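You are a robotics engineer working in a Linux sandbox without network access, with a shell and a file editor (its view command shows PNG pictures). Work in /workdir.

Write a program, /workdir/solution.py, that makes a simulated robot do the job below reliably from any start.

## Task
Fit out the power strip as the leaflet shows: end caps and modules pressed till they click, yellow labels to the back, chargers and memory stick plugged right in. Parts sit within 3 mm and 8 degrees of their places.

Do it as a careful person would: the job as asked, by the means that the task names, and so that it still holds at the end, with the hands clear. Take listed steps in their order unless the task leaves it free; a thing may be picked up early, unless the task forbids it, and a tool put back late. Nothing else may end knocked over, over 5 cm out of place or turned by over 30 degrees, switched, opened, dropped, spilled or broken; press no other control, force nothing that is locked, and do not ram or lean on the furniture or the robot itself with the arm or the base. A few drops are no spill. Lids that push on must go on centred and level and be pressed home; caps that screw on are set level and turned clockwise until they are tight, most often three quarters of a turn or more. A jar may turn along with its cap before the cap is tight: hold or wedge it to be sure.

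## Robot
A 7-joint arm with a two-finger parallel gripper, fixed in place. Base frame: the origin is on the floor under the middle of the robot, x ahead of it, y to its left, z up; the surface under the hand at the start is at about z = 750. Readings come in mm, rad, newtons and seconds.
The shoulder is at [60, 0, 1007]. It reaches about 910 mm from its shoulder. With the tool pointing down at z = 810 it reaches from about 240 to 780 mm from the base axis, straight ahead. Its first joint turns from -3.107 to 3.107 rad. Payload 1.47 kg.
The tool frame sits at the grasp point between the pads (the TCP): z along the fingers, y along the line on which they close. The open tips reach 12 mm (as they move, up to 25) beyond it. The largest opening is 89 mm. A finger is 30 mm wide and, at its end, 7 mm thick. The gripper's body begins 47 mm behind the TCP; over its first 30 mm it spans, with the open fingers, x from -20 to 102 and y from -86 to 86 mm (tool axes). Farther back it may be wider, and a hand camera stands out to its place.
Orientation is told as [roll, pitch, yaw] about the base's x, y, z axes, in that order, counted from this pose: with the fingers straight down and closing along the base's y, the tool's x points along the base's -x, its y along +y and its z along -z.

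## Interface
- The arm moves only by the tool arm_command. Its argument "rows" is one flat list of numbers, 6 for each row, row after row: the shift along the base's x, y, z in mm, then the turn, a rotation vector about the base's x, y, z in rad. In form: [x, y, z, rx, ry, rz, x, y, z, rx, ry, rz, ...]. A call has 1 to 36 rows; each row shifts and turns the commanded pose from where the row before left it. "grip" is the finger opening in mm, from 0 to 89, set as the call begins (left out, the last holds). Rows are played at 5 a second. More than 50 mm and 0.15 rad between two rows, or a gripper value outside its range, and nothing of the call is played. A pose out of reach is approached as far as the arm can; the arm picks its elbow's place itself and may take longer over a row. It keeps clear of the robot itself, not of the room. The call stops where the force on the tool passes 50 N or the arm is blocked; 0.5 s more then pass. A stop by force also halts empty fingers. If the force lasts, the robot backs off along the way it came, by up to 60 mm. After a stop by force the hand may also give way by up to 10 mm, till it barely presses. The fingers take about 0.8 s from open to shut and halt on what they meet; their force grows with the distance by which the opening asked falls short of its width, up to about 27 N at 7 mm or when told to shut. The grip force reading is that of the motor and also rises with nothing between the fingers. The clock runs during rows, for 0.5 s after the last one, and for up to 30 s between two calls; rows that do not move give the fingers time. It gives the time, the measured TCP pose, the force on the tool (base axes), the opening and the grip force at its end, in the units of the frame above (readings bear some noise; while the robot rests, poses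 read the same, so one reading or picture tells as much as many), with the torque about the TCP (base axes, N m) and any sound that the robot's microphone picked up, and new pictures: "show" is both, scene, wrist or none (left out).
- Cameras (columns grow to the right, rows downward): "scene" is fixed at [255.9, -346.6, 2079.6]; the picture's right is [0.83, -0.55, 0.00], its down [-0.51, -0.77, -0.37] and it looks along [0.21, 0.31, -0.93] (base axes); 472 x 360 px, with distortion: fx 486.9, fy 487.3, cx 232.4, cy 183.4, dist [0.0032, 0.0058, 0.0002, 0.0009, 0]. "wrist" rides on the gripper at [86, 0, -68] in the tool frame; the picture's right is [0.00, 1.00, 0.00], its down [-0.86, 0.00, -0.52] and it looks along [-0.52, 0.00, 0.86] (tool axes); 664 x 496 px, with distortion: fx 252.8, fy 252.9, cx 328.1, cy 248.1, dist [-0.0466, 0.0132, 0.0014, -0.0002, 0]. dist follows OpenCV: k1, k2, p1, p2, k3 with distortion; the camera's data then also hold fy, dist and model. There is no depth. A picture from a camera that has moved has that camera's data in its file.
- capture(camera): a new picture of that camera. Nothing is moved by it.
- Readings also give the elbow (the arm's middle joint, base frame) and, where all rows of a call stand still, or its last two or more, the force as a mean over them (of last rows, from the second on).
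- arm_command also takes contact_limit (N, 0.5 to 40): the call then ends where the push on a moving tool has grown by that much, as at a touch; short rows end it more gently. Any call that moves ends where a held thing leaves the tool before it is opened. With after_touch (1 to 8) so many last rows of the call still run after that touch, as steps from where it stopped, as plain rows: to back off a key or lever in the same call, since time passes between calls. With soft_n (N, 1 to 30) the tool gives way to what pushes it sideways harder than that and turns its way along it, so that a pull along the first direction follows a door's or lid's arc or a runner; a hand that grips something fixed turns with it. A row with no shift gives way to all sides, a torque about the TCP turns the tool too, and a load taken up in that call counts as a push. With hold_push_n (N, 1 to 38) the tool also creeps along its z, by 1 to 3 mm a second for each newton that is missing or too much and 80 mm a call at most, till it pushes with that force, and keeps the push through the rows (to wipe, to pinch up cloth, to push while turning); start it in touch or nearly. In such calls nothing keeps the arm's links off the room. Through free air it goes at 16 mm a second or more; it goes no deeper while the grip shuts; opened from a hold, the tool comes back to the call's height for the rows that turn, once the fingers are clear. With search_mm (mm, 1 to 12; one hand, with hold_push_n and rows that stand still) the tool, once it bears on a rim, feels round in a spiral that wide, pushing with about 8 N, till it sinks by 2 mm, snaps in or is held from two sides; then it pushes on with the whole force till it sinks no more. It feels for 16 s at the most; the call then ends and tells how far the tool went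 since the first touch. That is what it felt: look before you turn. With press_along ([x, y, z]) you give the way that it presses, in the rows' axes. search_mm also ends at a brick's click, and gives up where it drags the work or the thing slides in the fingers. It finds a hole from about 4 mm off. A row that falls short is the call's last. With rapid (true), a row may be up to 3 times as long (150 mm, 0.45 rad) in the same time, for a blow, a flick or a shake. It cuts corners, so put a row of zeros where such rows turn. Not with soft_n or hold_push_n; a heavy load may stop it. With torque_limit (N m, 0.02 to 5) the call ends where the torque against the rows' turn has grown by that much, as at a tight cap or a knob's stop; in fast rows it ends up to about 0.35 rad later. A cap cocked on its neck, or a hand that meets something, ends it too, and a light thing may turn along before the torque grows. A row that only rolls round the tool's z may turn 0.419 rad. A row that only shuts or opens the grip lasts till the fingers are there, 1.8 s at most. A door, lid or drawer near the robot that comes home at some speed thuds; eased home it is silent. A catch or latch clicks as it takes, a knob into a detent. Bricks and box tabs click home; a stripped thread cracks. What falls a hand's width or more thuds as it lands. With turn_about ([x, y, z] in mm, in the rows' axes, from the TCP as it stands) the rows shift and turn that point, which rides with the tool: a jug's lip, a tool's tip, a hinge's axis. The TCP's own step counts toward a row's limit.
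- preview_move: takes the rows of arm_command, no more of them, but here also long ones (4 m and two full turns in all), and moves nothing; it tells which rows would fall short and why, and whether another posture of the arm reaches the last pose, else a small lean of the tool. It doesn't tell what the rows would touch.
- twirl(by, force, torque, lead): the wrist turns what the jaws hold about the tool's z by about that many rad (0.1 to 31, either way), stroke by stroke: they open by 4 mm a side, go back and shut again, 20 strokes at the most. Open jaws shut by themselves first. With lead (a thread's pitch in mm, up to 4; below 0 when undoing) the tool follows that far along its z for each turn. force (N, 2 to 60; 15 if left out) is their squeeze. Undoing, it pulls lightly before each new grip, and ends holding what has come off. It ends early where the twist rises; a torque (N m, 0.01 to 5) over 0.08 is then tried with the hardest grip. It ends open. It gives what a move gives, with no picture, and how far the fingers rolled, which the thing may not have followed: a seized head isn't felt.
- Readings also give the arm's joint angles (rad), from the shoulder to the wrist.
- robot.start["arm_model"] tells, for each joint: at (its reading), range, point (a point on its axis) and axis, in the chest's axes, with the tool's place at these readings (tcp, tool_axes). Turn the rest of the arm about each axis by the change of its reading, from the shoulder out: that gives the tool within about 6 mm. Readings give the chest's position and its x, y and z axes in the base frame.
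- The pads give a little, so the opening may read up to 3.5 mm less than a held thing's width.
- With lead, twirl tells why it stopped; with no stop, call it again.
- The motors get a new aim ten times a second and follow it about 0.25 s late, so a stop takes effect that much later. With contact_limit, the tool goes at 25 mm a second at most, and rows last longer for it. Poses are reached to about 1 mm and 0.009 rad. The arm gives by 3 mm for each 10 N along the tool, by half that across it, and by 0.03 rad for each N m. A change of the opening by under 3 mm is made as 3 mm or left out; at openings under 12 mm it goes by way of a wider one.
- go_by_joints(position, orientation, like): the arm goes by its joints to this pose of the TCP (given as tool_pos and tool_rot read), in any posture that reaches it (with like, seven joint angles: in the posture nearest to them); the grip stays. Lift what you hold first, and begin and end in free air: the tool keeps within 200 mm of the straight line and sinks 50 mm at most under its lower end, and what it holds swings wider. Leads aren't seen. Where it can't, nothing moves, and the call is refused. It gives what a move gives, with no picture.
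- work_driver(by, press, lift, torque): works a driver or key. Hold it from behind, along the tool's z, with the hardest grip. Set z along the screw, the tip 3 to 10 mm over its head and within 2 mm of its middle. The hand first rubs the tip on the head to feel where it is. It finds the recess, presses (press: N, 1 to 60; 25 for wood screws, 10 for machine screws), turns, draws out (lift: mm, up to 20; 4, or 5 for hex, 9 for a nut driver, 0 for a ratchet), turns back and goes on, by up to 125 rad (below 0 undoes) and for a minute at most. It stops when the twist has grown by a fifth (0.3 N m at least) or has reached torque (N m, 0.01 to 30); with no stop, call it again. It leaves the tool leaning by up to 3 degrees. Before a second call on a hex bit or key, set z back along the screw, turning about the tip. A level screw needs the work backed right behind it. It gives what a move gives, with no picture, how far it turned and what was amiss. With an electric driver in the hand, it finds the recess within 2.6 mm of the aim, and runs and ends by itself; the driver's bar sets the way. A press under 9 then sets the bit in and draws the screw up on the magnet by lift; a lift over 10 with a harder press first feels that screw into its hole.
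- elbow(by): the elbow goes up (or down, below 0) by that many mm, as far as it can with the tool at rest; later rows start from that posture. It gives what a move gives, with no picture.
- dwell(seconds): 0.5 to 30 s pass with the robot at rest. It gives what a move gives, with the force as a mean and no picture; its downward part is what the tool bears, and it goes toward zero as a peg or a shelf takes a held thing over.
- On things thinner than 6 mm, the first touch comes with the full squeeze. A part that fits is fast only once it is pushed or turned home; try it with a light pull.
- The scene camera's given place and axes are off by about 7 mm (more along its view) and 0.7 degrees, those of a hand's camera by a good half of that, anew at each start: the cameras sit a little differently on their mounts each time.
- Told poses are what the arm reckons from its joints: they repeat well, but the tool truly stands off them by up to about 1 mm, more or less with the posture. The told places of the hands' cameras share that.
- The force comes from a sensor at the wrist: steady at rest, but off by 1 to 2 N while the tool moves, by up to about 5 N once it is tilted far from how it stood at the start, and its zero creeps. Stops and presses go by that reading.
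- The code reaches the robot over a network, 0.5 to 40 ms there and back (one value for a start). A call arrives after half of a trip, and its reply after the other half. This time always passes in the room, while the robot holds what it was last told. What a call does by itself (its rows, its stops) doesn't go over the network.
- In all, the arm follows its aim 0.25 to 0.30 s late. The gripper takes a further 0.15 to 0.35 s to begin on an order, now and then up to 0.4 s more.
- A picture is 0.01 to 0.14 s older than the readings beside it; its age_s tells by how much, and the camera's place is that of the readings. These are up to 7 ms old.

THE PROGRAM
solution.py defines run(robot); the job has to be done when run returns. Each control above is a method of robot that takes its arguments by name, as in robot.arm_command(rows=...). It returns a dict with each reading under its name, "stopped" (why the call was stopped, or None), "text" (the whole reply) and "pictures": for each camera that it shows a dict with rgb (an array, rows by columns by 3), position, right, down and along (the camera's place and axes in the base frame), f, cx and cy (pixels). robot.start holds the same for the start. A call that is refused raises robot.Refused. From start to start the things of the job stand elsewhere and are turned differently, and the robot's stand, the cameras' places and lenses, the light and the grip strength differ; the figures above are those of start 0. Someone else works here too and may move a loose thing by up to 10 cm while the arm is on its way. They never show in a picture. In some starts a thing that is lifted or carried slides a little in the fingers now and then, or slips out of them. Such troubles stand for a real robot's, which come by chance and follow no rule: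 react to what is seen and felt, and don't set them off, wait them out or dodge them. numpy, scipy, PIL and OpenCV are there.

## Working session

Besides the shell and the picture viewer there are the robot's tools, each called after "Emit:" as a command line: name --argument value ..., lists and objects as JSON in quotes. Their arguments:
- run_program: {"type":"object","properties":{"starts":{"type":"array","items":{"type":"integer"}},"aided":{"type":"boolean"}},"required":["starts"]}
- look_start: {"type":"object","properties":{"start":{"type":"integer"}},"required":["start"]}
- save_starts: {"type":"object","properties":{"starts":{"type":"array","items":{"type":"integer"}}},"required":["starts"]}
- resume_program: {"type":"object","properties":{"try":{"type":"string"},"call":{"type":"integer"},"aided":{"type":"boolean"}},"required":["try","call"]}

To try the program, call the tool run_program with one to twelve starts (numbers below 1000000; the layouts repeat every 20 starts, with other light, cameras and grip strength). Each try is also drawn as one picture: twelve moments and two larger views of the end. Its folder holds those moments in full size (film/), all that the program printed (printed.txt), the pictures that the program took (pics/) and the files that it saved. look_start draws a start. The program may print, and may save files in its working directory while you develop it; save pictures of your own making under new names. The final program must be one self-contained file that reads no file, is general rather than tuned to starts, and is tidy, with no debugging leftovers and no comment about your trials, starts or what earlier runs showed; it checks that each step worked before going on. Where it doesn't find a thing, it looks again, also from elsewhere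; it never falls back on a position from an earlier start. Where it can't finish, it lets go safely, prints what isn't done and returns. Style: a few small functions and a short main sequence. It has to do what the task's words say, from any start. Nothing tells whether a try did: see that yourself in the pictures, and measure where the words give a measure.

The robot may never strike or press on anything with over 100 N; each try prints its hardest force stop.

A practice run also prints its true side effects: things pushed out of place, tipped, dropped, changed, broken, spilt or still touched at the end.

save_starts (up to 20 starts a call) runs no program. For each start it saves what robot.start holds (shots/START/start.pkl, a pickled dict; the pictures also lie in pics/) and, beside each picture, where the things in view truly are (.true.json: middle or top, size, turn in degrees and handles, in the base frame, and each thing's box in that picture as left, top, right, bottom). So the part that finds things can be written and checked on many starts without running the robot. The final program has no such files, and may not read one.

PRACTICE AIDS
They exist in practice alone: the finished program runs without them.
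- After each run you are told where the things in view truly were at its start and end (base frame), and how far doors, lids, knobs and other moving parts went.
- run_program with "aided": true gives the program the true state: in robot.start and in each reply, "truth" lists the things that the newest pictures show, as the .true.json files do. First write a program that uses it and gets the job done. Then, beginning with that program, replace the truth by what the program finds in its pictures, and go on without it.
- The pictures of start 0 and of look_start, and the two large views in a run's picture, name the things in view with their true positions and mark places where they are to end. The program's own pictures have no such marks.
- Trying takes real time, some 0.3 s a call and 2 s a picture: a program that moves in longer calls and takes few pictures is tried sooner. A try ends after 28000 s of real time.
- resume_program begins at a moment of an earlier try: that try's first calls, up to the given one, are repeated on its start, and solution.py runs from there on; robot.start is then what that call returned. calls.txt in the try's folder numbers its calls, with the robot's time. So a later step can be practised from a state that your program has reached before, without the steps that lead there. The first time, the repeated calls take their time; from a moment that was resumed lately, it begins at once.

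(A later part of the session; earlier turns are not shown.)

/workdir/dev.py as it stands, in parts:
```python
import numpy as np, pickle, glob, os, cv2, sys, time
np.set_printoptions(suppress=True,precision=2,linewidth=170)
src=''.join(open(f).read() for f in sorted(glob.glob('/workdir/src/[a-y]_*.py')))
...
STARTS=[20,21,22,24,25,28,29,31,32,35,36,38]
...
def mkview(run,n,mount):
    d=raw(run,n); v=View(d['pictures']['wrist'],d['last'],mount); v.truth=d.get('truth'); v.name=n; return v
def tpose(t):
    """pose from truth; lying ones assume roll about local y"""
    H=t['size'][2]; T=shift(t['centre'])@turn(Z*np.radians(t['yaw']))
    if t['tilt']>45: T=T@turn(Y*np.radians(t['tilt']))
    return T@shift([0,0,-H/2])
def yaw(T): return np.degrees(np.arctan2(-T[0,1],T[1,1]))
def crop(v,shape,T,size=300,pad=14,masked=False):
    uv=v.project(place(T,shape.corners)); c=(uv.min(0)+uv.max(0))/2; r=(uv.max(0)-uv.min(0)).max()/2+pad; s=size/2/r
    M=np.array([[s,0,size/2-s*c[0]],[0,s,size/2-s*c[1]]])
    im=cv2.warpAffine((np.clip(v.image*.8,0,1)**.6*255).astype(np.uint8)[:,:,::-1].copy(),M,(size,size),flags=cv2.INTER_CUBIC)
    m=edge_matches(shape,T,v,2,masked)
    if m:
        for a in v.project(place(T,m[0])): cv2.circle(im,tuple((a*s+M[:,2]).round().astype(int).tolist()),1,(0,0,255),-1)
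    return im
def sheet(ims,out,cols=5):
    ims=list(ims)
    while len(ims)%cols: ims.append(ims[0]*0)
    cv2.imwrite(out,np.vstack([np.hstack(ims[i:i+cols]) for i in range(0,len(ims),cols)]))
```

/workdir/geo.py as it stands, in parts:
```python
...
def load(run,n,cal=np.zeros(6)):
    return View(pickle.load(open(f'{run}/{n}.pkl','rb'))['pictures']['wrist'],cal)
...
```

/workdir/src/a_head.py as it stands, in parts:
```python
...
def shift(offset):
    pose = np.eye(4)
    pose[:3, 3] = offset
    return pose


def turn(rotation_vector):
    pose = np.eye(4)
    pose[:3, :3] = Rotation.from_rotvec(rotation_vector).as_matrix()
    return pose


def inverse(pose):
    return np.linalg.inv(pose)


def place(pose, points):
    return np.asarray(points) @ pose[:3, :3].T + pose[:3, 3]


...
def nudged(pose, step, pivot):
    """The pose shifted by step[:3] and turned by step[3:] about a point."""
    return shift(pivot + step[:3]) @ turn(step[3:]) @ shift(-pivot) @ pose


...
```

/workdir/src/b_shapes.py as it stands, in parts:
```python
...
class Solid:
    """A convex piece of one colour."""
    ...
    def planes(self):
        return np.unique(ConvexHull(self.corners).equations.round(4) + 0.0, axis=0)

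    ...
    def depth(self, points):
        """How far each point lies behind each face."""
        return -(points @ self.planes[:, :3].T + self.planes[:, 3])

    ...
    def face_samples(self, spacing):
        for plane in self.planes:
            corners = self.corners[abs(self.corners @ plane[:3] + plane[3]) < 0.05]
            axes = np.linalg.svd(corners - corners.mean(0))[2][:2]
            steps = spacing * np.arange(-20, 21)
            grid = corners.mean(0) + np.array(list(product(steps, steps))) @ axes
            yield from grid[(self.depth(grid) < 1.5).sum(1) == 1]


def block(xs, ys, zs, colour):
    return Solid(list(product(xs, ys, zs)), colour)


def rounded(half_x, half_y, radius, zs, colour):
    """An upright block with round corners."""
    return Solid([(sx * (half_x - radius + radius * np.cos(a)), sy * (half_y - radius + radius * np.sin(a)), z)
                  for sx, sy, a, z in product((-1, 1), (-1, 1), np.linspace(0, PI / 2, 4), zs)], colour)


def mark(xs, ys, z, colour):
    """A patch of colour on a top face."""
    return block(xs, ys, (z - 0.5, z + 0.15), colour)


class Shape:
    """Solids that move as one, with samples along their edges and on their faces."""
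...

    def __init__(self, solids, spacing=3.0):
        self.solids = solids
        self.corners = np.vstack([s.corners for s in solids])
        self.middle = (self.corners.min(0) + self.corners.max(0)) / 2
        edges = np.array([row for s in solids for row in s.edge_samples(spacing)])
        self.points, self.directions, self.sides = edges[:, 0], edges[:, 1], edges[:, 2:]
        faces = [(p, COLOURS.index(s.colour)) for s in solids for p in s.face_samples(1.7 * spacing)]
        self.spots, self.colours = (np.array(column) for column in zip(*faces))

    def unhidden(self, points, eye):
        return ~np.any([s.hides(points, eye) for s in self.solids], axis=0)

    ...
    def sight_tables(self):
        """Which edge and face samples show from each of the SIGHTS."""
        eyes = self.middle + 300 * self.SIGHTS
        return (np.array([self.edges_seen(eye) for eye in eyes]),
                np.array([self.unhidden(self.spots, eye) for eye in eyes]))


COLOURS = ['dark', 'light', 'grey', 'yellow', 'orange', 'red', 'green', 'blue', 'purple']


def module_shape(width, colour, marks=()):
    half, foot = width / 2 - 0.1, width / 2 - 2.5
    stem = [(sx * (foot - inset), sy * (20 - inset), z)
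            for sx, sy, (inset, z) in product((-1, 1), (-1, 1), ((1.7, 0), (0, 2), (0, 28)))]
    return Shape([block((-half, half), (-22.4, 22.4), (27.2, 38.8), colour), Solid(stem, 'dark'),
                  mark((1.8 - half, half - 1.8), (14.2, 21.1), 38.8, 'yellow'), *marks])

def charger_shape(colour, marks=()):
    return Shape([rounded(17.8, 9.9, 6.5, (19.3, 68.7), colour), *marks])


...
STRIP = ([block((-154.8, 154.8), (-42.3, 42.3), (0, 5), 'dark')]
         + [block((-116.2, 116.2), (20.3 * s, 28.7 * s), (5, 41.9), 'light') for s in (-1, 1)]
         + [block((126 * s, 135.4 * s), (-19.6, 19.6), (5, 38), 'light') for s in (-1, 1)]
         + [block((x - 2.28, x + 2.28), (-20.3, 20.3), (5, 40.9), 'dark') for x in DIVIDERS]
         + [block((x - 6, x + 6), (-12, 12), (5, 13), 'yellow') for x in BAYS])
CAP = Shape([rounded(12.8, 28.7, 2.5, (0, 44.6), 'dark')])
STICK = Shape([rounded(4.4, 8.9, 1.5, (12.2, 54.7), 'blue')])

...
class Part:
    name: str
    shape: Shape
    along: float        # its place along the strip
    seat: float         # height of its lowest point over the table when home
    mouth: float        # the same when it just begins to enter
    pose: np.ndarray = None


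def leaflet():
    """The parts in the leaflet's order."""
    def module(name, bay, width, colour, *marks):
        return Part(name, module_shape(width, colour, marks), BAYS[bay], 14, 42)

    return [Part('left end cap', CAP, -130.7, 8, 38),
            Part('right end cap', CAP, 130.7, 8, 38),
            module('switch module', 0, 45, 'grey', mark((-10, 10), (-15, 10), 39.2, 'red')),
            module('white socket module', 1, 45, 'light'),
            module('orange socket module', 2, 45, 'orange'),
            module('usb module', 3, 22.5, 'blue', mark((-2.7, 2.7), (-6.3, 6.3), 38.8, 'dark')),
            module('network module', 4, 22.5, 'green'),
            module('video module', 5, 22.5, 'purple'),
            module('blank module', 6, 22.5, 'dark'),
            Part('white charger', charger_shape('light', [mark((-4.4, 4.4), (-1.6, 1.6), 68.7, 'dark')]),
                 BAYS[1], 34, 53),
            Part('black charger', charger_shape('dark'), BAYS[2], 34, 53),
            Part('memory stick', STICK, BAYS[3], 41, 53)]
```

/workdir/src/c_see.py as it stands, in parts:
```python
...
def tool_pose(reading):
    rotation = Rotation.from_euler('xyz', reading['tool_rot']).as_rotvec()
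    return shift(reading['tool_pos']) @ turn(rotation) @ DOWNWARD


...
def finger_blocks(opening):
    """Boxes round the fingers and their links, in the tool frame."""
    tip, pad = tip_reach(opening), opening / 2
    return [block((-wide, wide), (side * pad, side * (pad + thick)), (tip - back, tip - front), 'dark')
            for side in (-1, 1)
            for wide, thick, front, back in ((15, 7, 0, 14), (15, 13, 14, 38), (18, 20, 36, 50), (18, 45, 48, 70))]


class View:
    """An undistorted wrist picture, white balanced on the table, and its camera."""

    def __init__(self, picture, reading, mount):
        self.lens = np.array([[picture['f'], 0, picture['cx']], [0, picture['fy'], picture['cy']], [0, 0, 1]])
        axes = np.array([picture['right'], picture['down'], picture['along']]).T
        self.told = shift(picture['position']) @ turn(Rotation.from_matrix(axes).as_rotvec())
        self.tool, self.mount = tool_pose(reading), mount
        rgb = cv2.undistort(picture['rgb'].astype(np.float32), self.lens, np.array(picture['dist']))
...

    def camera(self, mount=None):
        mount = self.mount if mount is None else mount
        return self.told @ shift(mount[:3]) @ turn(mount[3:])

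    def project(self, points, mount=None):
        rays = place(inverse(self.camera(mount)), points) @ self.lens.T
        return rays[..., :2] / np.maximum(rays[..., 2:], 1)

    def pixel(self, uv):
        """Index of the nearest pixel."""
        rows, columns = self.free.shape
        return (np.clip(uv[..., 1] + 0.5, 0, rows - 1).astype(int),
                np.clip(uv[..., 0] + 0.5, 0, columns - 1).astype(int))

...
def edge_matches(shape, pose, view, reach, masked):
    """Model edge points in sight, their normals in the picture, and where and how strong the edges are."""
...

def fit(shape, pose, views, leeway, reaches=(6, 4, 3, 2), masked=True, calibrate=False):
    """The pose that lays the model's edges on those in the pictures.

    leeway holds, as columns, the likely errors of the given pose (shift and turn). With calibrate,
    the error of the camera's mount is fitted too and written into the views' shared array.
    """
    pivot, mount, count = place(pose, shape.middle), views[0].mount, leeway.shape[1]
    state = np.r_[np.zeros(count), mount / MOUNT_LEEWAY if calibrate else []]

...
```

View /workdir/start0/pics/000_scene.png

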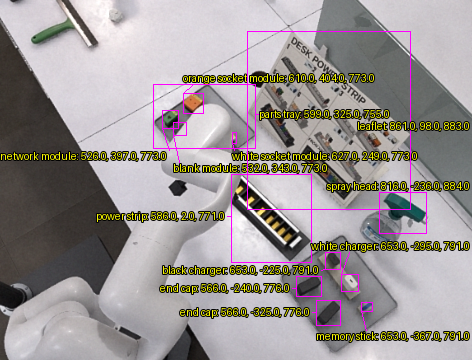

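```bash
cd /workdir; cat show.py; cat solution.py | tail -50; python -c "
import pickle
d=pickle.load(open('runs/007_start20/v0.pkl','rb'))
for t in d['truth']: print(t)
print(d['last']['text'])
"; python show.py runs/007_start20 v0,v1,v2,c0,c2,c3 v/a.png 0.7 0.7 3
```

```text
import pickle,cv2,numpy as np,sys
def show(run,names,out,scale=1.5,gamma=0.6,cols=2,crop=None):
    ims=[]
    for n in names:
        d=pickle.load(open(f'{run}/{n}.pkl','rb'))
        im=d['pictures']['wrist']['rgb'][:,:,::-1]
        if crop: im=im[crop[1]:crop[3],crop[0]:crop[2]]
        im=(255*(im[::-1,::-1]/255.)**gamma).astype(np.uint8)
        im=cv2.resize(im,None,fx=scale,fy=scale,interpolation=cv2.INTER_CUBIC)
        cv2.putText(im,n,(5,20),0,0.7,(0,255,255),2); ims.append(im)
    while len(ims)%cols: ims.append(ims[0]*0)
    cv2.imwrite(out,np.vstack([np.hstack(ims[i:i+cols]) for i in range(0,len(ims),cols)]))
if __name__=='__main__':
    show(sys.argv[1],sys.argv[2].split(','),sys.argv[3],*[eval(x) for x in sys.argv[4:]])
            d=s.cp-c0; d/=np.linalg.norm(d); s.cp=c0+d*((s.p-c0)@d)
        elif r['stopped'] or 'hold_push_n' in kw: s.sync()
        return r
    def say(s,tag=''):
        r=s.r; extra=[l for l in r['text'].split('\n') if l.split(':')[0] not in ('time_s','tool_pos','tool_rot','wrist_force','moment','opening','grip_force','joint angles','elbow','chest position','chest axes') and not l.startswith('joints allow')]
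        print(tag,'p',s.p,'e',s.p-s.cp,'F',s.f,'op',r['opening'],r['grip_force'],[e[:110] for e in extra if not e.startswith('mean')] or '')
    def go(s,p,yaw=None,pitch=0,step=45,v=False,**kw):
        yaw=s.yaw if yaw is None else yaw
        p=np.array(p,float); R=rpy(0,pitch,yaw)
        dy=yaw-s.yaw
        w=Rot.from_matrix(Rot.from_rotvec([0,0,-dy]).as_matrix()@R@s.cR.T).as_rotvec()
        d=p-s.cp
        n=max(1,int(np.ceil(max(np.linalg.norm(d)/step,np.hypot(dy,np.linalg.norm(w))/0.14))))
        Rs=[Rot.from_rotvec([0,0,dy*i/n])*Rot.from_rotvec(w*i/n) for i in range(n+1)]
        rows=[np.r_[d/n,(Rs[i+1]*Rs[i].inv()).as_rotvec()] for i in range(n)]+[np.zeros(6)]
        r=s.cmd(rows,**kw); s.yaw=yaw
        if v or r['stopped']: s.say('go')
        return r
    def dz(s,d,**kw): return s.go(s.cp+[0,0,d],**kw)
    def grip(s,g): s.cmd([[0]*6]*3,grip=g); s.say(f'grip {g}')
    def snap(s,name):
        r=dict(s.robot.capture(camera='wrist')); r['last']={k:v for k,v in s.r.items() if k not in('pictures','truth')}
        pickle.dump(r,open(name+'.pkl','wb'))
        return r
    def view(s,cam,yaw,pitch,name):
        s.go(np.array(cam)-rpy(0,pitch,yaw)@CAM,yaw,pitch); return s.snap(name)

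def tip(w): return np.interp(w,[0,9,20,30,45,58,70,89],[24.7,25.4,25.4,25.2,23.8,21.9,18.8,12.5])
def run(robot):
    a=Arm(robot); a.home(); T={}
    def keep(r):
        for t in r['truth']:
            if 'size' in t: T[(t['name'],tuple(t['centre']))]=t
    keep(robot.start)
    for i,az in enumerate([0.55,0,-0.55]):
        a.go([60+520*np.cos(az),520*np.sin(az),1040],P+az); keep(a.snap(f'v{i}'))
    S=[t for t in T.values() if t['name']=='power strip'][0]; c=np.array(S['centre'])
    a.go([450,0,1030],P)
    for i,(yaw,pitch,off,h) in enumerate([(P/2,0,70,200),(P/2,.5,0,200),(P,0.25,40,220),(1.5*P,.5,0,200),(1.5*P,0,70,200)]):
        a.view(c+[-off*np.cos(yaw),-off*np.sin(yaw),h],yaw,pitch,f'c{i}')
    k=0
    for t in sorted(T.values(),key=lambda t:t['centre'][1]):
        if not any(w in t['name'] for w in('module','cap','charger','stick')): continue
        yaw=(np.radians(t['yaw'])+P*(robot.start['tool_pos'][1]>0))%(2*P)
        if not 1<yaw<2*P-.5: yaw=(yaw+P)%(2*P)
        p=np.array(t['centre'],float); r=np.hypot(p[0]-60,p[1])
        if r>690: p[:2]=[60,0]+(p[:2]-[60,0])*690/r
        p[2]=max(t['foot_top_z'][1]+50,850)
        if abs(yaw-a.yaw)>1: a.go([*a.cp[:2],920]); a.go([450,a.cp[1],920],yaw)
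        a.go([*p[:2],890],yaw); a.go(p,yaw); a.snap(f'p{k}'); k+=1; a.go([*p[:2],890])
{'name': 'power strip', 'centre': [586.0, 2.0, 771.0], 'size': [310.0, 85.0, 42.0], 'yaw': -81.0, 'tilt': 0, 'foot_top_z': [750.0, 792.0]}
{'name': 'end cap', 'centre': [566.0, -240.0, 776.0], 'size': [26.0, 58.0, 45.0], 'yaw': -97.0, 'tilt': 0, 'foot_top_z': [754.0, 799.0]}
{'name': 'end cap', 'centre': [566.0, -325.0, 776.0], 'size': [26.0, 58.0, 45.0], 'yaw': -80.0, 'tilt': 0, 'foot_top_z': [754.0, 799.0]}
{'name': 'switch module', 'centre': [619.0, 327.0, 773.0], 'size': [45.0, 45.0, 39.0], 'yaw': -80.0, 'tilt': 0, 'foot_top_z': [754.0, 793.0]}
{'name': 'white socket module', 'centre': [627.0, 249.0, 773.0], 'size': [45.0, 45.0, 39.0], 'yaw': -90.0, 'tilt': 0, 'foot_top_z': [754.0, 793.0]}
{'name': 'orange socket module', 'centre': [610.0, 404.0, 773.0], 'size': [45.0, 45.0, 39.0], 'yaw': -75.0, 'tilt': 0, 'foot_top_z': [754.0, 793.0]}
{'name': 'usb module', 'centre': [538.0, 288.0, 773.0], 'size': [22.0, 45.0, 39.0], 'yaw': -87.0, 'tilt': 0, 'foot_top_z': [754.0, 793.0]}
{'name': 'network module', 'centre': [526.0, 397.0, 773.0], 'size': [22.0, 45.0, 39.0], 'yaw': -79.0, 'tilt': 0, 'foot_top_z': [754.0, 793.0]}
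{'name': 'video module', 'centre': [562.0, 229.0, 764.0], 'size': [22.0, 45.0, 39.0], 'yaw': -104.0, 'tilt': 85, 'foot_top_z': [752.0, 777.0]}
{'name': 'blank module', 'centre': [532.0, 343.0, 773.0], 'size': [22.0, 45.0, 39.0], 'yaw': -82.0, 'tilt': 0, 'foot_top_z': [754.0, 793.0]}
{'name': 'white charger', 'centre': [653.0, -295.0, 791.0], 'size': [36.0, 20.0, 69.0], 'yaw': -90.0, 'tilt': 0, 'foot_top_z': [757.0, 826.0]}
{'name': 'black charger', 'centre': [653.0, -225.0, 791.0], 'size': [36.0, 20.0, 69.0], 'yaw': -90.0, 'tilt': 0, 'foot_top_z': [757.0, 826.0]}
{'name': 'memory stick', 'centre': [653.0, -367.0, 791.0], 'size': [9.0, 18.0, 55.0], 'yaw': -90.0, 'tilt': 0, 'foot_top_z': [764.0, 819.0]}
{'name': 'parts tray', 'centre': [599.0, 325.0, 755.0], 'size': [240.0, 220.0, 11.0], 'yaw': -84.0, 'tilt': 0, 'foot_top_z': [750.0, 761.0]}
{'name': 'leaflet', 'centre': [861.0, 98.0, 883.0], 'size': [420.0, 193.0, 265.0], 'yaw': -83.0, 'tilt': 0, 'foot_top_z': [750.0, 1015.0]}
time_s: 6.0
tool_pos: [503.4, 272.7, 1039.9]
tool_rot: [-0.002, -0.002, -2.597]
wrist_force: [0.1, 0.0, 0.1]
moment: [0.0, 0.02, 0.01]
opening: 88.8
grip_force: 0.0
joint angles: [0.283, 0.148, 0.293, 1.658, -0.042, 1.342, 0.037]
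elbow: [144.9, 40.9, 1289.1]
joints allow a turn about the tool's z of: [2.967, -3.142]
chest position: [0.1, 0.1, 1006.9]
chest axes: [[1.0, 0.0001, 0.0], [-0.0001, 1.0, 0.0], [0.0, 0.0, 1.0]]
```

View /workdir/v/a.png

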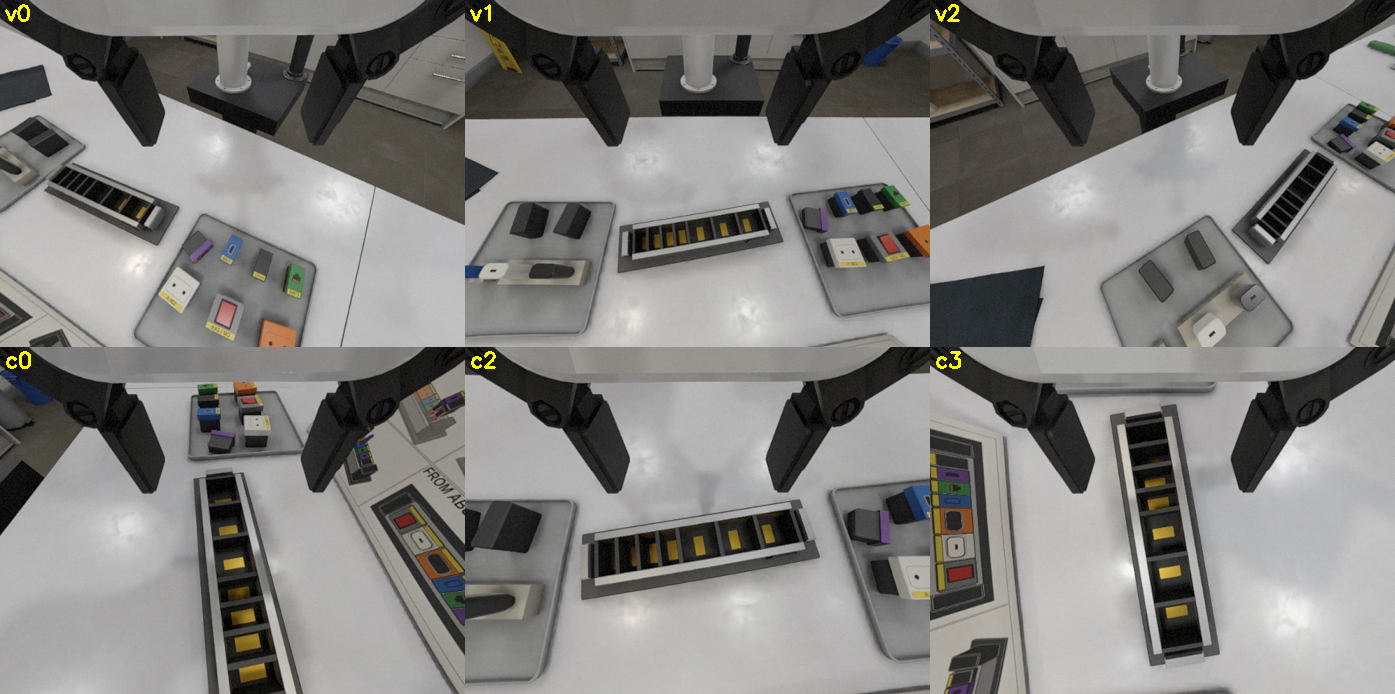

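```bash
cd /workdir; cat > t_cal.py <<'EOF'
from dev import *
S=Shape(STRIP,5); out={}
MOUNT_LEEWAY[:]=[4,4,6,.008,.008,.008]
for s in STARTS:
    run=f'runs/007_start{s}'; m=np.zeros(6); V=[mkview(run,f'c{i}',m) for i in range(5)]
    t=[t for t in V[0].truth if t['name']=='power strip'][0]; T0=tpose(t); t0=time.time()
    T=fit(S,T0,V,np.diag([10,10,5,1e-4,1e-4,.2]),(14,12,10,8,8,6,6,4,4,3,2,2),calibrate=True)
    each=[(fit(S,T,[v],np.diag([10,10,5,1e-4,1e-4,.2]),(2,2))-T)[:3,3] for v in V]
    print(s,(T-T0)[:3,3],round(yaw(T)-yaw(T0),2),'mount',m*[1,1,1,57.3,57.3,57.3],'spread',np.std(each,axis=0),round(time.time()-t0,1)); out[s]=m
    if s==20: sheet([crop(v,S,T,600,10,True) for v in V],'v/a.png',3)
pickle.dump(out,open('mounts.pkl','wb'))
EOF
sed -i 's/^def crop(v,shape,T,size=300,pad=14,masked=False):/def crop(v,shape,T,size=300,pad=14,masked=False):/' dev.py; python t_cal.py
```

```text
20 [0.01 0.07 0.5 ] 0.99 mount [-1.61  6.73  4.12 -0.07  0.28 -0.18] spread [0.03 0.08 0.08] 0.7
21 [ 0.12 -0.36  0.92] -0.51 mount [-0.75  0.16 12.61 -0.    0.03  0.73] spread [0.1  0.08 0.16] 0.7
22 [ 0.28 -0.09  0.37] 0.13 mount [ 0.6   3.27  4.68 -0.03  0.4  -0.11] spread [0.09 0.1  0.1 ] 0.7
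24 [ 0.   -0.23  0.5 ] 0.61 mount [-1.97  0.06 -9.34 -0.11 -0.32 -0.27] spread [0.09 0.07 0.16] 0.7
25 [-0.42 -0.14  1.38] -0.9 mount [ 6.81  0.65  3.65  0.05 -1.59  0.44] spread [0.39 0.06 1.04] 0.7
28 [-0.17  0.06  0.68] 0.07 mount [ 1.32 -4.23 -2.13  0.12  0.28 -0.71] spread [0.07 0.06 0.16] 0.7
29 [-0.45 -0.26  0.16] -0.32 mount [ 3.69  1.41 -4.85 -0.14  0.06  0.17] spread [0.08 0.05 0.23] 0.7
31 [-0.75  0.14  1.46] -0.08 mount [-2.79  2.09 -0.03  0.16 -0.17 -0.36] spread [0.17 0.13 0.16] 0.7
32 [-0.26  0.18  0.71] 0.02 mount [-0.12 -2.78  6.   -0.19 -0.03  0.06] spread [0.05 0.09 0.08] 0.7
35 [-0.97 -2.28  1.59] 1.37 mount [-3.8  -4.91 -4.44  0.05  0.7  -0.54] spread [1.27 0.48 0.41] 0.7
36 [ 0.36 -0.53  1.37] 0.14 mount [ 2.33 -1.82 -0.12  0.03 -0.01 -0.01] spread [0.08 0.1  0.07] 0.7
38 [-0.31 -0.56  1.15] -0.38 mount [ 1.72  4.45 -0.26  0.04 -0.27  0.27] spread [0.03 0.01 0.08] 0.7
```

```bash
cd /workdir; cat > t_col.py <<'EOF'
from dev import *
import collections
M=pickle.load(open('mounts.pkl','rb')); L={p.name:p for p in leaflet()}; L['end cap']=L['left end cap']
data=collections.defaultdict(list); ims=[]
for s in STARTS:
    if s in (25,35): continue
    run=f'runs/007_start{s}'
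    for k in range(12):
        v=mkview(run,f'p{k}',M[s])
        c=[t for t in v.truth if t['name'] in L]
        t=min(c,key=lambda t:np.linalg.norm(np.array(t['centre'])[:2]-v.tool[:2,3]))
        if t['tilt']>30: continue
        sh=L[t['name']].shape; T=fit(sh,tpose(t),[v],np.diag([2,2,2,.01,.01,.03]),(4,3,2))
        eye=place(inverse(T),v.camera()[:3,3]); seen=sh.unhidden(sh.spots,eye); uv=v.project(place(T,sh.spots)); seen&=v.free[v.pixel(uv)]
        px=v.image[v.pixel(uv)]; top=sh.spots[:,2]>sh.corners[:,2].max()-1
        for ci in set(sh.colours):
            for tp in (0,1):
                m=seen&(sh.colours==ci)&(top==tp)
                if m.sum()>1: data[(t['name'],COLOURS[ci],tp)].append(np.median(px[m],axis=0))
        if s==20: ims.append(crop(v,sh,T,300,14,True))
sheet(ims,'v/a.png',4)
for k,d in sorted(data.items()):
    d=np.array(d); hsv=cv2.cvtColor(d[None].astype(np.float32),cv2.COLOR_RGB2HSV)[0]
    print(k,len(d),'rgb',np.median(d,0),'H',np.percentile(hsv[:,0],[0,50,100]).round(),'S',np.percentile(hsv[:,1],[0,50,100]),'V',np.percentile(hsv[:,2],[0,50,100]))
EOF
python t_col.py
```

```text
('black charger', 'dark', 0) 1 rgb [0.49 0.49 0.45] H [52. 52. 52.] S [0.09 0.09 0.09] V [0.49 0.49 0.49]
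('black charger', 'dark', 1) 10 rgb [0.14 0.14 0.14] H [ 21.  90. 320.] S [0.02 0.04 0.14] V [0.1  0.14 0.33]
('blank module', 'dark', 0) 11 rgb [0.06 0.06 0.06] H [ 24. 238. 354.] S [0.01 0.07 0.29] V [0.05 0.07 0.1 ]
('blank module', 'dark', 1) 11 rgb [0.23 0.22 0.21] H [ 17.  35. 352.] S [0.03 0.09 0.17] V [0.19 0.23 0.28]
('end cap', 'dark', 0) 21 rgb [0.08 0.09 0.09] H [ 27. 211. 305.] S [0.02 0.05 0.22] V [0.07 0.09 0.13]
('end cap', 'dark', 1) 21 rgb [0.2 0.2 0.2] H [ 18.  73. 350.] S [0.01 0.02 0.11] V [0.16 0.21 0.3 ]
('memory stick', 'blue', 0) 9 rgb [0.12 0.22 0.45] H [219. 221. 223.] S [0.68 0.76 0.83] V [0.38 0.45 0.49]
('memory stick', 'blue', 1) 9 rgb [0.19 0.36 0.62] H [218. 219. 223.] S [0.51 0.72 0.83] V [0.56 0.62 0.7 ]
('network module', 'dark', 0) 10 rgb [0.08 0.09 0.09] H [ 28. 199. 218.] S [0.04 0.06 0.33] V [0.05 0.09 0.14]
('network module', 'green', 0) 10 rgb [0.15 0.37 0.18] H [116. 127. 129.] S [0.54 0.57 0.63] V [0.19 0.37 0.43]
('network module', 'green', 1) 10 rgb [0.26 0.51 0.26] H [114. 122. 125.] S [0.45 0.48 0.51] V [0.47 0.51 0.52]
('orange socket module', 'dark', 0) 9 rgb [0.1  0.1  0.09] H [ 20.  74. 330.] S [0.01 0.06 0.41] V [0.05 0.1  0.16]
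('orange socket module', 'orange', 0) 9 rgb [0.67 0.32 0.15] H [18. 21. 23.] S [0.63 0.8  0.88] V [0.39 0.67 0.78]
('orange socket module', 'orange', 1) 9 rgb [0.82 0.43 0.24] H [21. 22. 23.] S [0.68 0.7  0.82] V [0.78 0.82 0.93]
('switch module', 'dark', 0) 10 rgb [0.08 0.08 0.08] H [ 29. 227. 267.] S [0.02 0.07 0.35] V [0.05 0.08 0.12]
('switch module', 'grey', 0) 10 rgb [0.26 0.26 0.27] H [ 28. 196. 305.] S [0.01 0.02 0.12] V [0.2  0.27 0.34]
('switch module', 'grey', 1) 10 rgb [0.44 0.41 0.39] H [ 13.  21. 358.] S [0.06 0.1  0.15] V [0.41 0.44 0.53]
('usb module', 'blue', 0) 10 rgb [0.1  0.19 0.36] H [218. 220. 222.] S [0.69 0.73 0.76] V [0.29 0.36 0.4 ]
('usb module', 'blue', 1) 10 rgb [0.25 0.39 0.63] H [216. 218. 220.] S [0.53 0.6  0.66] V [0.59 0.63 0.66]
('usb module', 'dark', 0) 10 rgb [0.07 0.08 0.08] H [ 24. 216. 231.] S [0.   0.09 0.34] V [0.05 0.08 0.1 ]
('video module', 'dark', 0) 1 rgb [0.08 0.08 0.09] H [214. 214. 214.] S [0.05 0.05 0.05] V [0.09 0.09 0.09]
('video module', 'purple', 0) 1 rgb [0.26 0.17 0.36] H [269. 269. 269.] S [0.53 0.53 0.53] V [0.36 0.36 0.36]
('video module', 'purple', 1) 1 rgb [0.46 0.35 0.56] H [270. 270. 270.] S [0.38 0.38 0.38] V [0.56 0.56 0.56]
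('white charger', 'light', 0) 1 rgb [0.83 0.83 0.79] H [55. 55. 55.] S [0.05 0.05 0.05] V [0.83 0.83 0.83]
('white charger', 'light', 1) 10 rgb [0.88 0.89 0.85] H [45. 60. 78.] S [0.03 0.04 0.08] V [0.83 0.89 0.95]
('white socket module', 'dark', 0) 10 rgb [0.1  0.09 0.09] H [ 22. 223. 249.] S [0.02 0.09 0.21] V [0.08 0.1  0.13]
('white socket module', 'light', 0) 10 rgb [0.65 0.65 0.62] H [30. 44. 67.] S [0.03 0.06 0.08] V [0.54 0.65 0.73]
('white socket module', 'light', 1) 10 rgb [0.94 0.92 0.86] H [41. 44. 48.] S [0.06 0.08 0.09] V [0.88 0.94 0.98]
```

View /workdir/v/a.png

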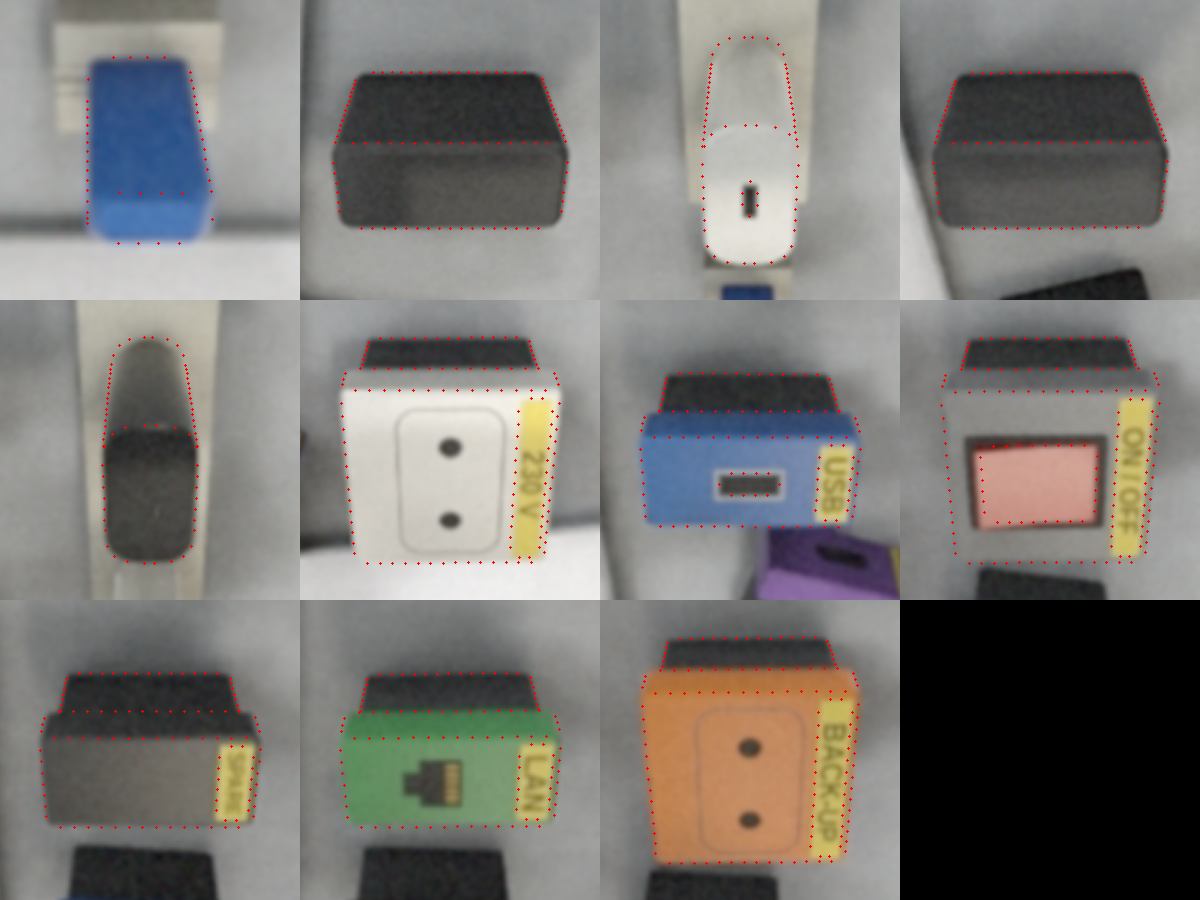

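```bash
cd /workdir; python - <<'EOF'
s=open('src/b_shapes.py').read()
s=s.replace("""            yield from grid[(self.depth(grid) < 1.5).sum(1) == 1]""","""            rims = abs(self.planes[:, :3] @ plane[:3]) < 0.999
            yield from grid[(self.depth(grid)[:, rims] > 1.2).all(1)]""")
s=s.replace("""                np.array([self.unhidden(self.spots, eye) for eye in eyes]))
""","""                np.array([self.unhidden(self.spots, eye) for eye in eyes]))

    @cached_property
    def rests(self):
        \"\"\"The ways it can rest on the plane z = 0, upright first, with its middle over the origin.\"\"\"
        hull, poses = Solid(self.corners, None), []
        for down in (-Z, X, -X, Y, -Y, Z):
            normal = hull.planes[np.argmax(hull.planes[:, :3] @ down / hull.depth(self.middle)), :3]
            pose = turn(Rotation.align_vectors([-Z], [normal])[0].as_rotvec()) @ shift(-self.middle)
            poses.append(shift(-Z * place(pose, self.corners)[:, 2].min()) @ pose)
        return poses
""")
s=s.replace("mark((-10, 10), (-15, 10), 39.2, 'red')","mark((-9.3, 9.3), (-16.3, 10), 39.2, 'red')")
s=s.replace("""    mouth: float        # the same when it just begins to enter
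""","""    mouth: float        # the same when it just begins to enter
    stand: float = 3    # the same when it stands ready, in a tray or holder
""")
s=s.replace("BAYS[1], 34, 53),","BAYS[1], 34, 53, 7),").replace("BAYS[2], 34, 53),","BAYS[2], 34, 53, 7),").replace("BAYS[3], 41, 53)]","BAYS[3], 41, 53, 14)]")
s=s.replace("""    return Shape([rounded(17.8, 9.9, 6.5, (19.3, 68.7), colour), *marks])""","""    pins = [block((x - 1.5, x + 1.5), (-1.4, 1.4), (0, 19.3), 'grey') for x in (-9.5, 9.5)]
    return Shape([rounded(17.8, 9.9, 6.5, (19.3, 68.7), colour), *marks], unseen=pins)""")
s=s.replace("""STICK = Shape([rounded(4.4, 8.9, 1.5, (12.2, 54.7), 'blue')])""","""STICK = Shape([rounded(4.4, 8.9, 2.5, (12.2, 54.7), 'blue')], unseen=[block((-2.2, 2.2), (-6, 6), (0, 12.2), 'grey')])""")
s=s.replace("""    def __init__(self, solids, spacing=3.0):
        self.solids = solids
        self.corners = np.vstack([s.corners for s in solids])
""","""    def __init__(self, solids, spacing=3.0, unseen=()):
        self.solids = solids
        self.corners = np.vstack([s.corners for s in (*solids, *unseen)])
""")
s=s.replace("""        edges = np.array([row for""","""        self.radius = np.linalg.norm(self.corners - self.middle, axis=1).max()
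        edges = np.array([row for""")
s=s.replace("""COLOURS = ['dark', 'light', 'grey', 'yellow', 'orange', 'red', 'green', 'blue', 'purple']""","""HUES = dict(yellow=50, orange=22, red=3, green=122, blue=220, purple=270)
COLOURS = ['dark', 'grey', 'light', *HUES]""")
open('src/b_shapes.py','w').write(s)

s=open('src/c_see.py').read()
a=s.index('class View'); b=s.index('    def camera(')
s=s[:a]+'''def ramp(values, zero, one):
    return np.clip((values - zero) / (one - zero), 0, 1)


class View:
    """An undistorted wrist picture, white balanced on the table, and its camera."""

    def __init__(self, picture, reading, mount):
        self.lens = np.array([[picture['f'], 0, picture['cx']], [0, picture['fy'], picture['cy']], [0, 0, 1]])
        axes = np.array([picture['right'], picture['down'], picture['along']]).T
        self.told = shift(picture['position']) @ turn(Rotation.from_matrix(axes).as_rotvec())
        self.tool, self.opening, self.mount = tool_pose(reading), reading['opening'], mount
        self.image = cv2.undistort(picture['rgb'].astype(np.float32), self.lens, np.array(picture['dist']))
        self.mask_hand()
        pixels = self.image[self.free][::7]
        level = pixels.sum(1)
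        table = (level >= np.percentile(level, 60)) & (level <= np.percentile(level, 85))
        self.image = cv2.GaussianBlur(self.image / np.median(pixels[table], axis=0), (0, 0), 0.7)

    def mask_hand(self):
        hand = np.zeros(self.image.shape[:2], np.uint8)
        for finger in finger_blocks(self.opening):
            outline = self.project(place(self.tool, finger.corners)).round().astype(np.int32)
            cv2.fillConvexPoly(hand, cv2.convexHull(outline), 1)
        hand[int(self.project(place(self.tool, [18, 0, -38]))[1]):] = 1
        hand[[0, -1]] = hand[:, [0, -1]] = 1
        self.free = cv2.dilate(hand, np.ones((9, 9), np.uint8)) == 0

    @cached_property
    def tints(self):
        """How well each pixel fits each of the COLOURS."""
        hue, saturation, value = cv2.split(cv2.cvtColor(self.image, cv2.COLOR_RGB2HSV))
        plain = ramp(saturation * value, 0.17, 0.09)
        vivid = ramp(saturation, 0.15, 0.3) * ramp(saturation * value, 0.04, 0.1)
        return np.array([plain * ramp(value, 0.5, 0.3),
                         plain * ramp(value, 0.1, 0.2) * ramp(value, 0.7, 0.55),
                         plain * ramp(value, 0.4, 0.65),
                         *(vivid * ramp(abs((hue - own + 180) % 360 - 180), 22, 10) for own in HUES.values())])

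    @cached_property
    def edginess(self):
        slopes = [cv2.Sobel(self.image, cv2.CV_32F, *order) / 8 for order in ((1, 0), (0, 1))]
        return ramp(np.linalg.norm(np.dstack(slopes), axis=2), 0.015, 0.06)

'''+s[b:]
a=s.index('def fit(')
s=s[:a]+'''def fit(shape, pose, views, leeway, reaches=(6, 4, 3, 2), masked=True, own_poses=None):
    """The pose that lays the model's edges on those in the pictures.

    leeway holds, as columns, the likely errors of the given pose (shift and turn). Given the pose
    that each view shows on its own, the error of the camera's mount is fitted too, and written
    into the array that the views share.
    """
    pivot, mount, count = place(pose, shape.middle), views[0].mount, leeway.shape[1]
    calibrate = own_poses is not None
    state = np.r_[np.zeros(count), mount / MOUNT_LEEWAY if calibrate else []]

    def unpack(values):
        return (nudged(pose, leeway @ values[:count], pivot),
                values[count:] * MOUNT_LEEWAY if calibrate else mount)

    def misses(values):
        guess, error = unpack(values)
        return np.concatenate([((view.project(place(guess, points), error) - found) * normals).sum(1)
                               for view, (points, normals, found, _) in matches])

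    for reach in reaches:
        guesses, own_poses = own_poses or [unpack(state)[0]] * len(views), None
        matches = [(view, edge_matches(shape, guess, view, reach, masked)) for view, guess in zip(views, guesses)]
        matches = [match for match in matches if match[1]]
        if not matches:
            break
        trust = np.clip(np.concatenate([match[3] for _, match in matches]) / 0.1, 0, 1) ** 2
        here = misses(state)
        slopes = np.array([misses(state + 0.001 * e) - here for e in np.eye(len(state))]) / 0.001
        for _ in range(4):
            miss = misses(state)
            weighted = slopes * trust / (1 + (miss / (0.2 * reach)) ** 2)
            state -= np.linalg.solve(weighted @ slopes.T + np.eye(len(state)), weighted @ miss + state)
        mount[:] = unpack(state)[1]
    return unpack(state)[0]


def colour_score(colours, seen, fits):
    """Mean fit of the face samples seen, with small patches of colour counting for more."""
    member = colours[:, None] == np.unique(colours)
    counts = seen.astype(np.float32) @ member
    weights = np.sqrt(counts)
    return (((seen * fits) @ member) / np.maximum(weights, 1)).sum(-1) / np.maximum(weights.sum(-1), 1)


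def likeness(shape, pose, view, masked=True):
    """From 0 to 1: how well the picture bears out the shape at that pose."""
    match = edge_matches(shape, pose, view, 2, masked)
    if not match:
        return 0.0
    points, _, found, contrast = match
    miss = np.linalg.norm(view.project(place(pose, points)) - found, axis=1)
    edges = (ramp(contrast, 0.01, 0.04) * ramp(miss, 1.5, 0.6)).mean()
    pixel = view.pixel(view.project(place(pose, shape.spots)))
    facing = shape.unhidden(shape.spots, place(inverse(pose), view.camera()[:3, 3]))
    seen = facing & (view.free[pixel] | (not masked))
    colours = colour_score(shape.colours, seen, view.tints[(shape.colours, *pixel)])
    return edges * colours * ramp(seen.sum() / facing.sum(), 0.2, 0.6)


def rough_poses(shape, rest, view, sites, count):
    """The likeliest poses of a shape that rests so at one of the sites, with any turn."""
    camera, middle = view.camera()[:3, 3], place(rest, shape.middle)
    pixel = view.pixel(view.project(sites + middle))
    scale = view.lens[0, 0] / np.linalg.norm(sites.mean(0) + middle - camera)
    main = cv2.dilate(view.tints[COLOURS.index(shape.solids[0].colour)], np.ones((int(16 * scale),) * 2))
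    busy = cv2.blur(view.edginess, (int(2 * shape.radius * scale),) * 2)
    sites = sites[view.free[pixel] & (main[pixel] > 0.5) & (busy[pixel] > 0.08)]
    edginess = cv2.GaussianBlur(view.edginess, (0, 0), 1.5 * scale)
    edge_table, spot_table = shape.sight_tables
    few_edges = slice(None, None, len(shape.points) // 100 + 1)
    few_spots = np.concatenate([group[::len(group) // 60 + 1] for group in
                                (np.flatnonzero(shape.colours == c) for c in np.unique(shape.colours))])
    colours = shape.colours[few_spots]
    poses = [turn(Z * yaw) @ rest for yaw in np.linspace(0, 2 * PI, int(0.7 * shape.radius), endpoint=False)]
    scores = []
    for pose in poses:
        sight = ((camera - sites - middle) @ pose[:3, :3] @ Shape.SIGHTS.T).argmax(1)
        pixel = view.pixel(view.project(sites[:, None] + place(pose, shape.spots[few_spots])))
        free = view.free[pixel]
        fits = np.where(free, view.tints[(colours, *pixel)], 0.5)
        pixel = view.pixel(view.project(sites[:, None] + place(pose, shape.points[few_edges])))
        seen = edge_table[:, few_edges][sight]
        edges = (seen * np.where(view.free[pixel], edginess[pixel], 0.2)).sum(1) / seen.sum(1)
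        scores.append(colour_score(colours, spot_table[:, few_spots][sight], fits) ** 2 * edges)
    scores, best = np.array(scores), []
    while len(best) < count and scores.size and scores.max() > 0.1:
        i, j = np.unravel_index(scores.argmax(), scores.shape)
        best.append((scores[i, j], shift(sites[j]) @ poses[i]))
        scores[np.ix_(np.arange(i - 2, i + 3) % len(poses), np.linalg.norm(sites - sites[j], axis=1) < 12)] = 0
    return best


MOUNT_LEEWAY = np.array([4, 4, 6, 0.008, 0.008, 0.008])
STANDING = np.diag([10, 10, 2, 0.01, 0.01, 0.2])


'''
open('src/c_see.py','w').write(s)
EOF
cat > t_cal.py <<'EOF'
from dev import *
S=Shape(STRIP,5); out={}
def grid(c,r,z,step=4): 
    g=np.array([(x,y,z) for x in np.arange(-r,r+1,step) for y in np.arange(-r,r+1,step) if np.hypot(x,y)<=r],float); g[:,:2]+=c[:2]; return g
LOOSE=np.diag([10,10,8,.02,.02,.1])
for s in STARTS:
    run=f'runs/007_start{s}'; m=np.zeros(6); V=[mkview(run,f'c{i}',m) for i in range(5)]; v1=mkview(run,'v1',m)
    t=[t for t in V[0].truth if t['name']=='power strip'][0]; T0=tpose(t); t0=time.time()
    c=rough_poses(S,S.rests[0],v1,grid(np.array([560,0]),250,750),4)
    c=[(a,fit(S,T,[v1],LOOSE)) for a,T in c]; c=[(likeness(S,T,v1),a,T) for a,T in c]
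    print(s,[(round(q,2),round(a,2),round(yaw(T)-yaw(T0)),(T-T0)[:3,3].round().tolist()) for q,a,T in c],round(time.time()-t0,1))
    T=max(c,key=lambda c:c[0])[2]; own=[]
    for v in V:
        c=rough_poses(S,S.rests[0],v,grid(T[:3,3],24,750),4)
        c=[fit(S,P,[v],LOOSE,(8,6,4,3,2)) for a,P in c if P[:3,0]@T[:3,0]>0.9]; own.append(max(c,key=lambda P:likeness(S,P,v)))
    print('   ',[round(likeness(S,P,v),2) for P,v in zip(own,V)])
    T=fit(S,T,V,np.diag([10,10,5,1e-4,1e-4,.2]),(6,4,3,2,2),own_poses=own)
    for v in V: v.mask_hand()
    each=[(fit(S,T,[v],np.diag([10,10,5,1e-4,1e-4,.2]),(2,2))-T)[:3,3] for v in V]
    print('   ',(T-T0)[:3,3],round(yaw(T)-yaw(T0),2),'mount',m*[1,1,1,57.3,57.3,57.3],'spread',np.std(each,axis=0),[round(likeness(S,T,v),2) for v in V],[round(likeness(S,T@turn(Z*PI),v),2) for v in V],round(time.time()-t0,1)); out[s]=m
pickle.dump(out,open('mounts.pkl','wb'))
EOF
sed -i 's/^np.set_printoptions(suppress=True,precision=2,linewidth=170)/np.set_printoptions(suppress=True,precision=2,linewidth=170,legacy="1.25")/' dev.py
python t_cal.py
```

```text
20 [(0.48, 0.4, 1, [8.0, 0.0, 1.0]), (0.3, 0.36, 181, [-7.0, 91.0, 1.0]), (0.2, 0.35, 179, [3.0, 13.0, -1.0]), (0.16, 0.31, 177, [-10.0, 139.0, -3.0])] 5.0
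    [0.54, 0.26, 0.6, 0.53, 0.54]
    [-0.35  0.06  0.61] 1.08 mount [-1.31  6.28  3.95 -0.2   0.2  -0.29] spread [0.04 0.18 0.31] [0.49, 0.51, 0.6, 0.49, 0.54] [0.33, 0.31, 0.39, 0.3, 0.28] 7.0
21 [(0.52, 0.33, 0, [7.0, 0.0, 12.0]), (0.33, 0.32, 0, [6.0, 45.0, 10.0]), (0.26, 0.28, 180, [6.0, 56.0, 12.0]), (0.32, 0.26, 0, [7.0, 23.0, 12.0])] 3.9
    [0.2, 0.14, 0.5, 0.17, 0.23]
    [ 6.68 -0.44 21.82] -0.11 mount [  2.64   3.44 -10.4    0.89  -0.87   0.18] spread [0.22 0.43 1.04] [0.07, 0.17, 0.45, 0.17, 0.08] [0.08, 0.12, 0.29, 0.1, 0.09] 5.7
22 [(0.31, 0.28, -3, [1.0, 3.0, 3.0]), (0.28, 0.25, 180, [6.0, 97.0, 2.0]), (0.2, 0.25, -4, [-0.0, 55.0, -1.0]), (0.16, 0.25, 192, [-16.0, 142.0, -2.0])] 3.9
    [0.54, 0.52, 0.53, 0.53, 0.57]
    [ 0.05 -0.01  0.55] 0.03 mount [ 1.2   3.33  4.51 -0.02  0.21 -0.06] spread [0.08 0.05 0.34] [0.48, 0.49, 0.55, 0.54, 0.57] [0.31, 0.3, 0.35, 0.33, 0.28] 5.8
24 [(0.22, 0.23, 184, [-34.0, 84.0, -4.0]), (0.27, 0.22, 180, [-6.0, 4.0, -6.0]), (0.47, 0.22, 1, [-4.0, -5.0, -7.0]), (0.19, 0.19, 184, [-21.0, 46.0, 3.0])] 4.6
    [0.56, 0.51, 0.48, 0.5, 0.55]
    [-0.26 -0.43  0.4 ] 0.64 mount [-2.27 -0.11 -9.35 -0.14 -0.24 -0.25] spread [0.08 0.16 0.14] [0.58, 0.44, 0.48, 0.45, 0.53] [0.41, 0.27, 0.32, 0.28, 0.31] 6.3
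25 [(0.36, 0.33, -2, [-1.0, -7.0, 4.0]), (0.23, 0.25, 181, [-0.0, 134.0, 1.0]), (0.26, 0.24, 182, [-3.0, -7.0, -1.0]), (0.2, 0.24, 0, [-7.0, 137.0, -3.0])] 3.9
    [0.28, 0.51, 0.47, 0.21, 0.39]
    [-1.78 -0.46 -6.95] -1.42 mount [-2.24  1.41 12.69  0.52 -0.84  1.12] spread [0.19 0.33 0.62] [0.33, 0.51, 0.47, 0.22, 0.2] [0.28, 0.34, 0.34, 0.13, 0.11] 5.8
28 [(0.39, 0.41, -3, [-8.0, 5.0, 1.0]), (0.3, 0.32, -1, [-40.0, -35.0, -0.0]), (0.33, 0.27, -181, [-13.0, -7.0, 1.0]), (0.25, 0.24, 2, [24.0, 38.0, 2.0])] 3.6
    [0.49, 0.49, 0.56, 0.51, 0.49]
    [-0.16  0.04  0.7 ] 0.04 mount [ 1.23 -4.4  -2.22  0.07  0.3  -0.66] spread [0.09 0.08 0.13] [0.49, 0.49, 0.58, 0.51, 0.49] [0.3, 0.29, 0.4, 0.31, 0.35] 5.4
29 [(0.33, 0.24, -3, [-6.0, 5.0, -5.0]), (0.11, 0.23, 160, [-58.0, -124.0, -4.0]), (0.15, 0.21, 183, [17.0, 143.0, -2.0]), (0.14, 0.2, 69, [-88.0, 181.0, 7.0])] 4.0
    [0.53, 0.5, 0.48, 0.49, 0.57]
    [-1.22 -0.03  0.18] -0.49 mount [ 4.17  0.94 -4.94 -0.27 -0.1   0.3 ] spread [0.11 0.11 0.41] [0.48, 0.45, 0.51, 0.46, 0.52] [0.32, 0.28, 0.31, 0.28, 0.27] 5.8
31 [(0.36, 0.36, 1, [-2.0, -5.0, 1.0]), (0.28, 0.27, -180, [17.0, -96.0, 2.0]), (0.26, 0.25, 0, [-17.0, 34.0, 1.0]), (0.18, 0.25, -182, [-4.0, -14.0, -2.0])] 4.3
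    [0.56, 0.5, 0.52, 0.54, 0.41]
    [-1.45 -0.    1.53] -0.1 mount [-2.63  1.66 -0.19  0.04 -0.23 -0.34] spread [0.18 0.18 0.24] [0.5, 0.42, 0.51, 0.46, 0.54] [0.24, 0.26, 0.31, 0.28, 0.35] 6.3
32 [(0.43, 0.24, 0, [2.0, -0.0, 7.0]), (0.18, 0.23, 185, [24.0, 95.0, -0.0]), (0.29, 0.22, 180, [4.0, 13.0, 2.0]), (0.24, 0.21, 179, [34.0, 87.0, 7.0])] 4.0
    [0.47, 0.26, 0.44, 0.19, 0.59]
    [-0.47  0.25  0.76] 0.06 mount [-0.13 -2.87  5.96 -0.22 -0.03  0.01] spread [0.09 0.11 0.05] [0.61, 0.53, 0.45, 0.5, 0.64] [0.4, 0.34, 0.27, 0.32, 0.34] 5.9
35 [(0.13, 0.26, 160, [-95.0, -119.0, -4.0]), (0.16, 0.24, 178, [-32.0, -51.0, 1.0]), (0.19, 0.24, -5, [-10.0, 6.0, 3.0]), (0.12, 0.23, 143, [-94.0, -113.0, -6.0])] 3.9
    [0.58, 0.49, 0.45, 0.5, 0.6]
    [-0.41  0.14  1.48] -0.51 mount [ -0.89 -11.11  -5.82  -1.04  -0.25   0.1 ] spread [0.15 0.2  0.26] [0.54, 0.37, 0.39, 0.29, 0.33] [0.39, 0.24, 0.26, 0.2, 0.23] 5.7
36 [(0.53, 0.33, 0, [-1.0, 2.0, 3.0]), (0.22, 0.32, 180, [-1.0, 141.0, 4.0]), (0.35, 0.28, 0, [-1.0, -44.0, 4.0]), (0.15, 0.24, 177, [5.0, 141.0, 6.0])] 3.2
    [0.3, 0.27, 0.45, 0.27, 0.54]
    [ 0.32 -0.53  1.37] 0.14 mount [ 2.36 -1.85 -0.12  0.03 -0.02 -0.01] spread [0.08 0.1  0.09] [0.56, 0.5, 0.46, 0.54, 0.58] [0.37, 0.31, 0.3, 0.35, 0.31] 5.2
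38 [(0.46, 0.28, 0, [3.0, -0.0, -2.0]), (0.28, 0.27, 0, [2.0, 52.0, -4.0]), (0.27, 0.27, 179, [2.0, 55.0, -4.0]), (0.29, 0.27, 180, [3.0, 94.0, -3.0])] 3.9
    [0.57, 0.54, 0.55, 0.28, 0.56]
    [-0.64 -0.57  1.13] -0.46 mount [ 1.64  4.2  -0.27 -0.02 -0.26  0.34] spread [0.04 0.02 0.1 ] [0.52, 0.5, 0.55, 0.52, 0.55] [0.34, 0.31, 0.35, 0.32, 0.28] 6.0
```

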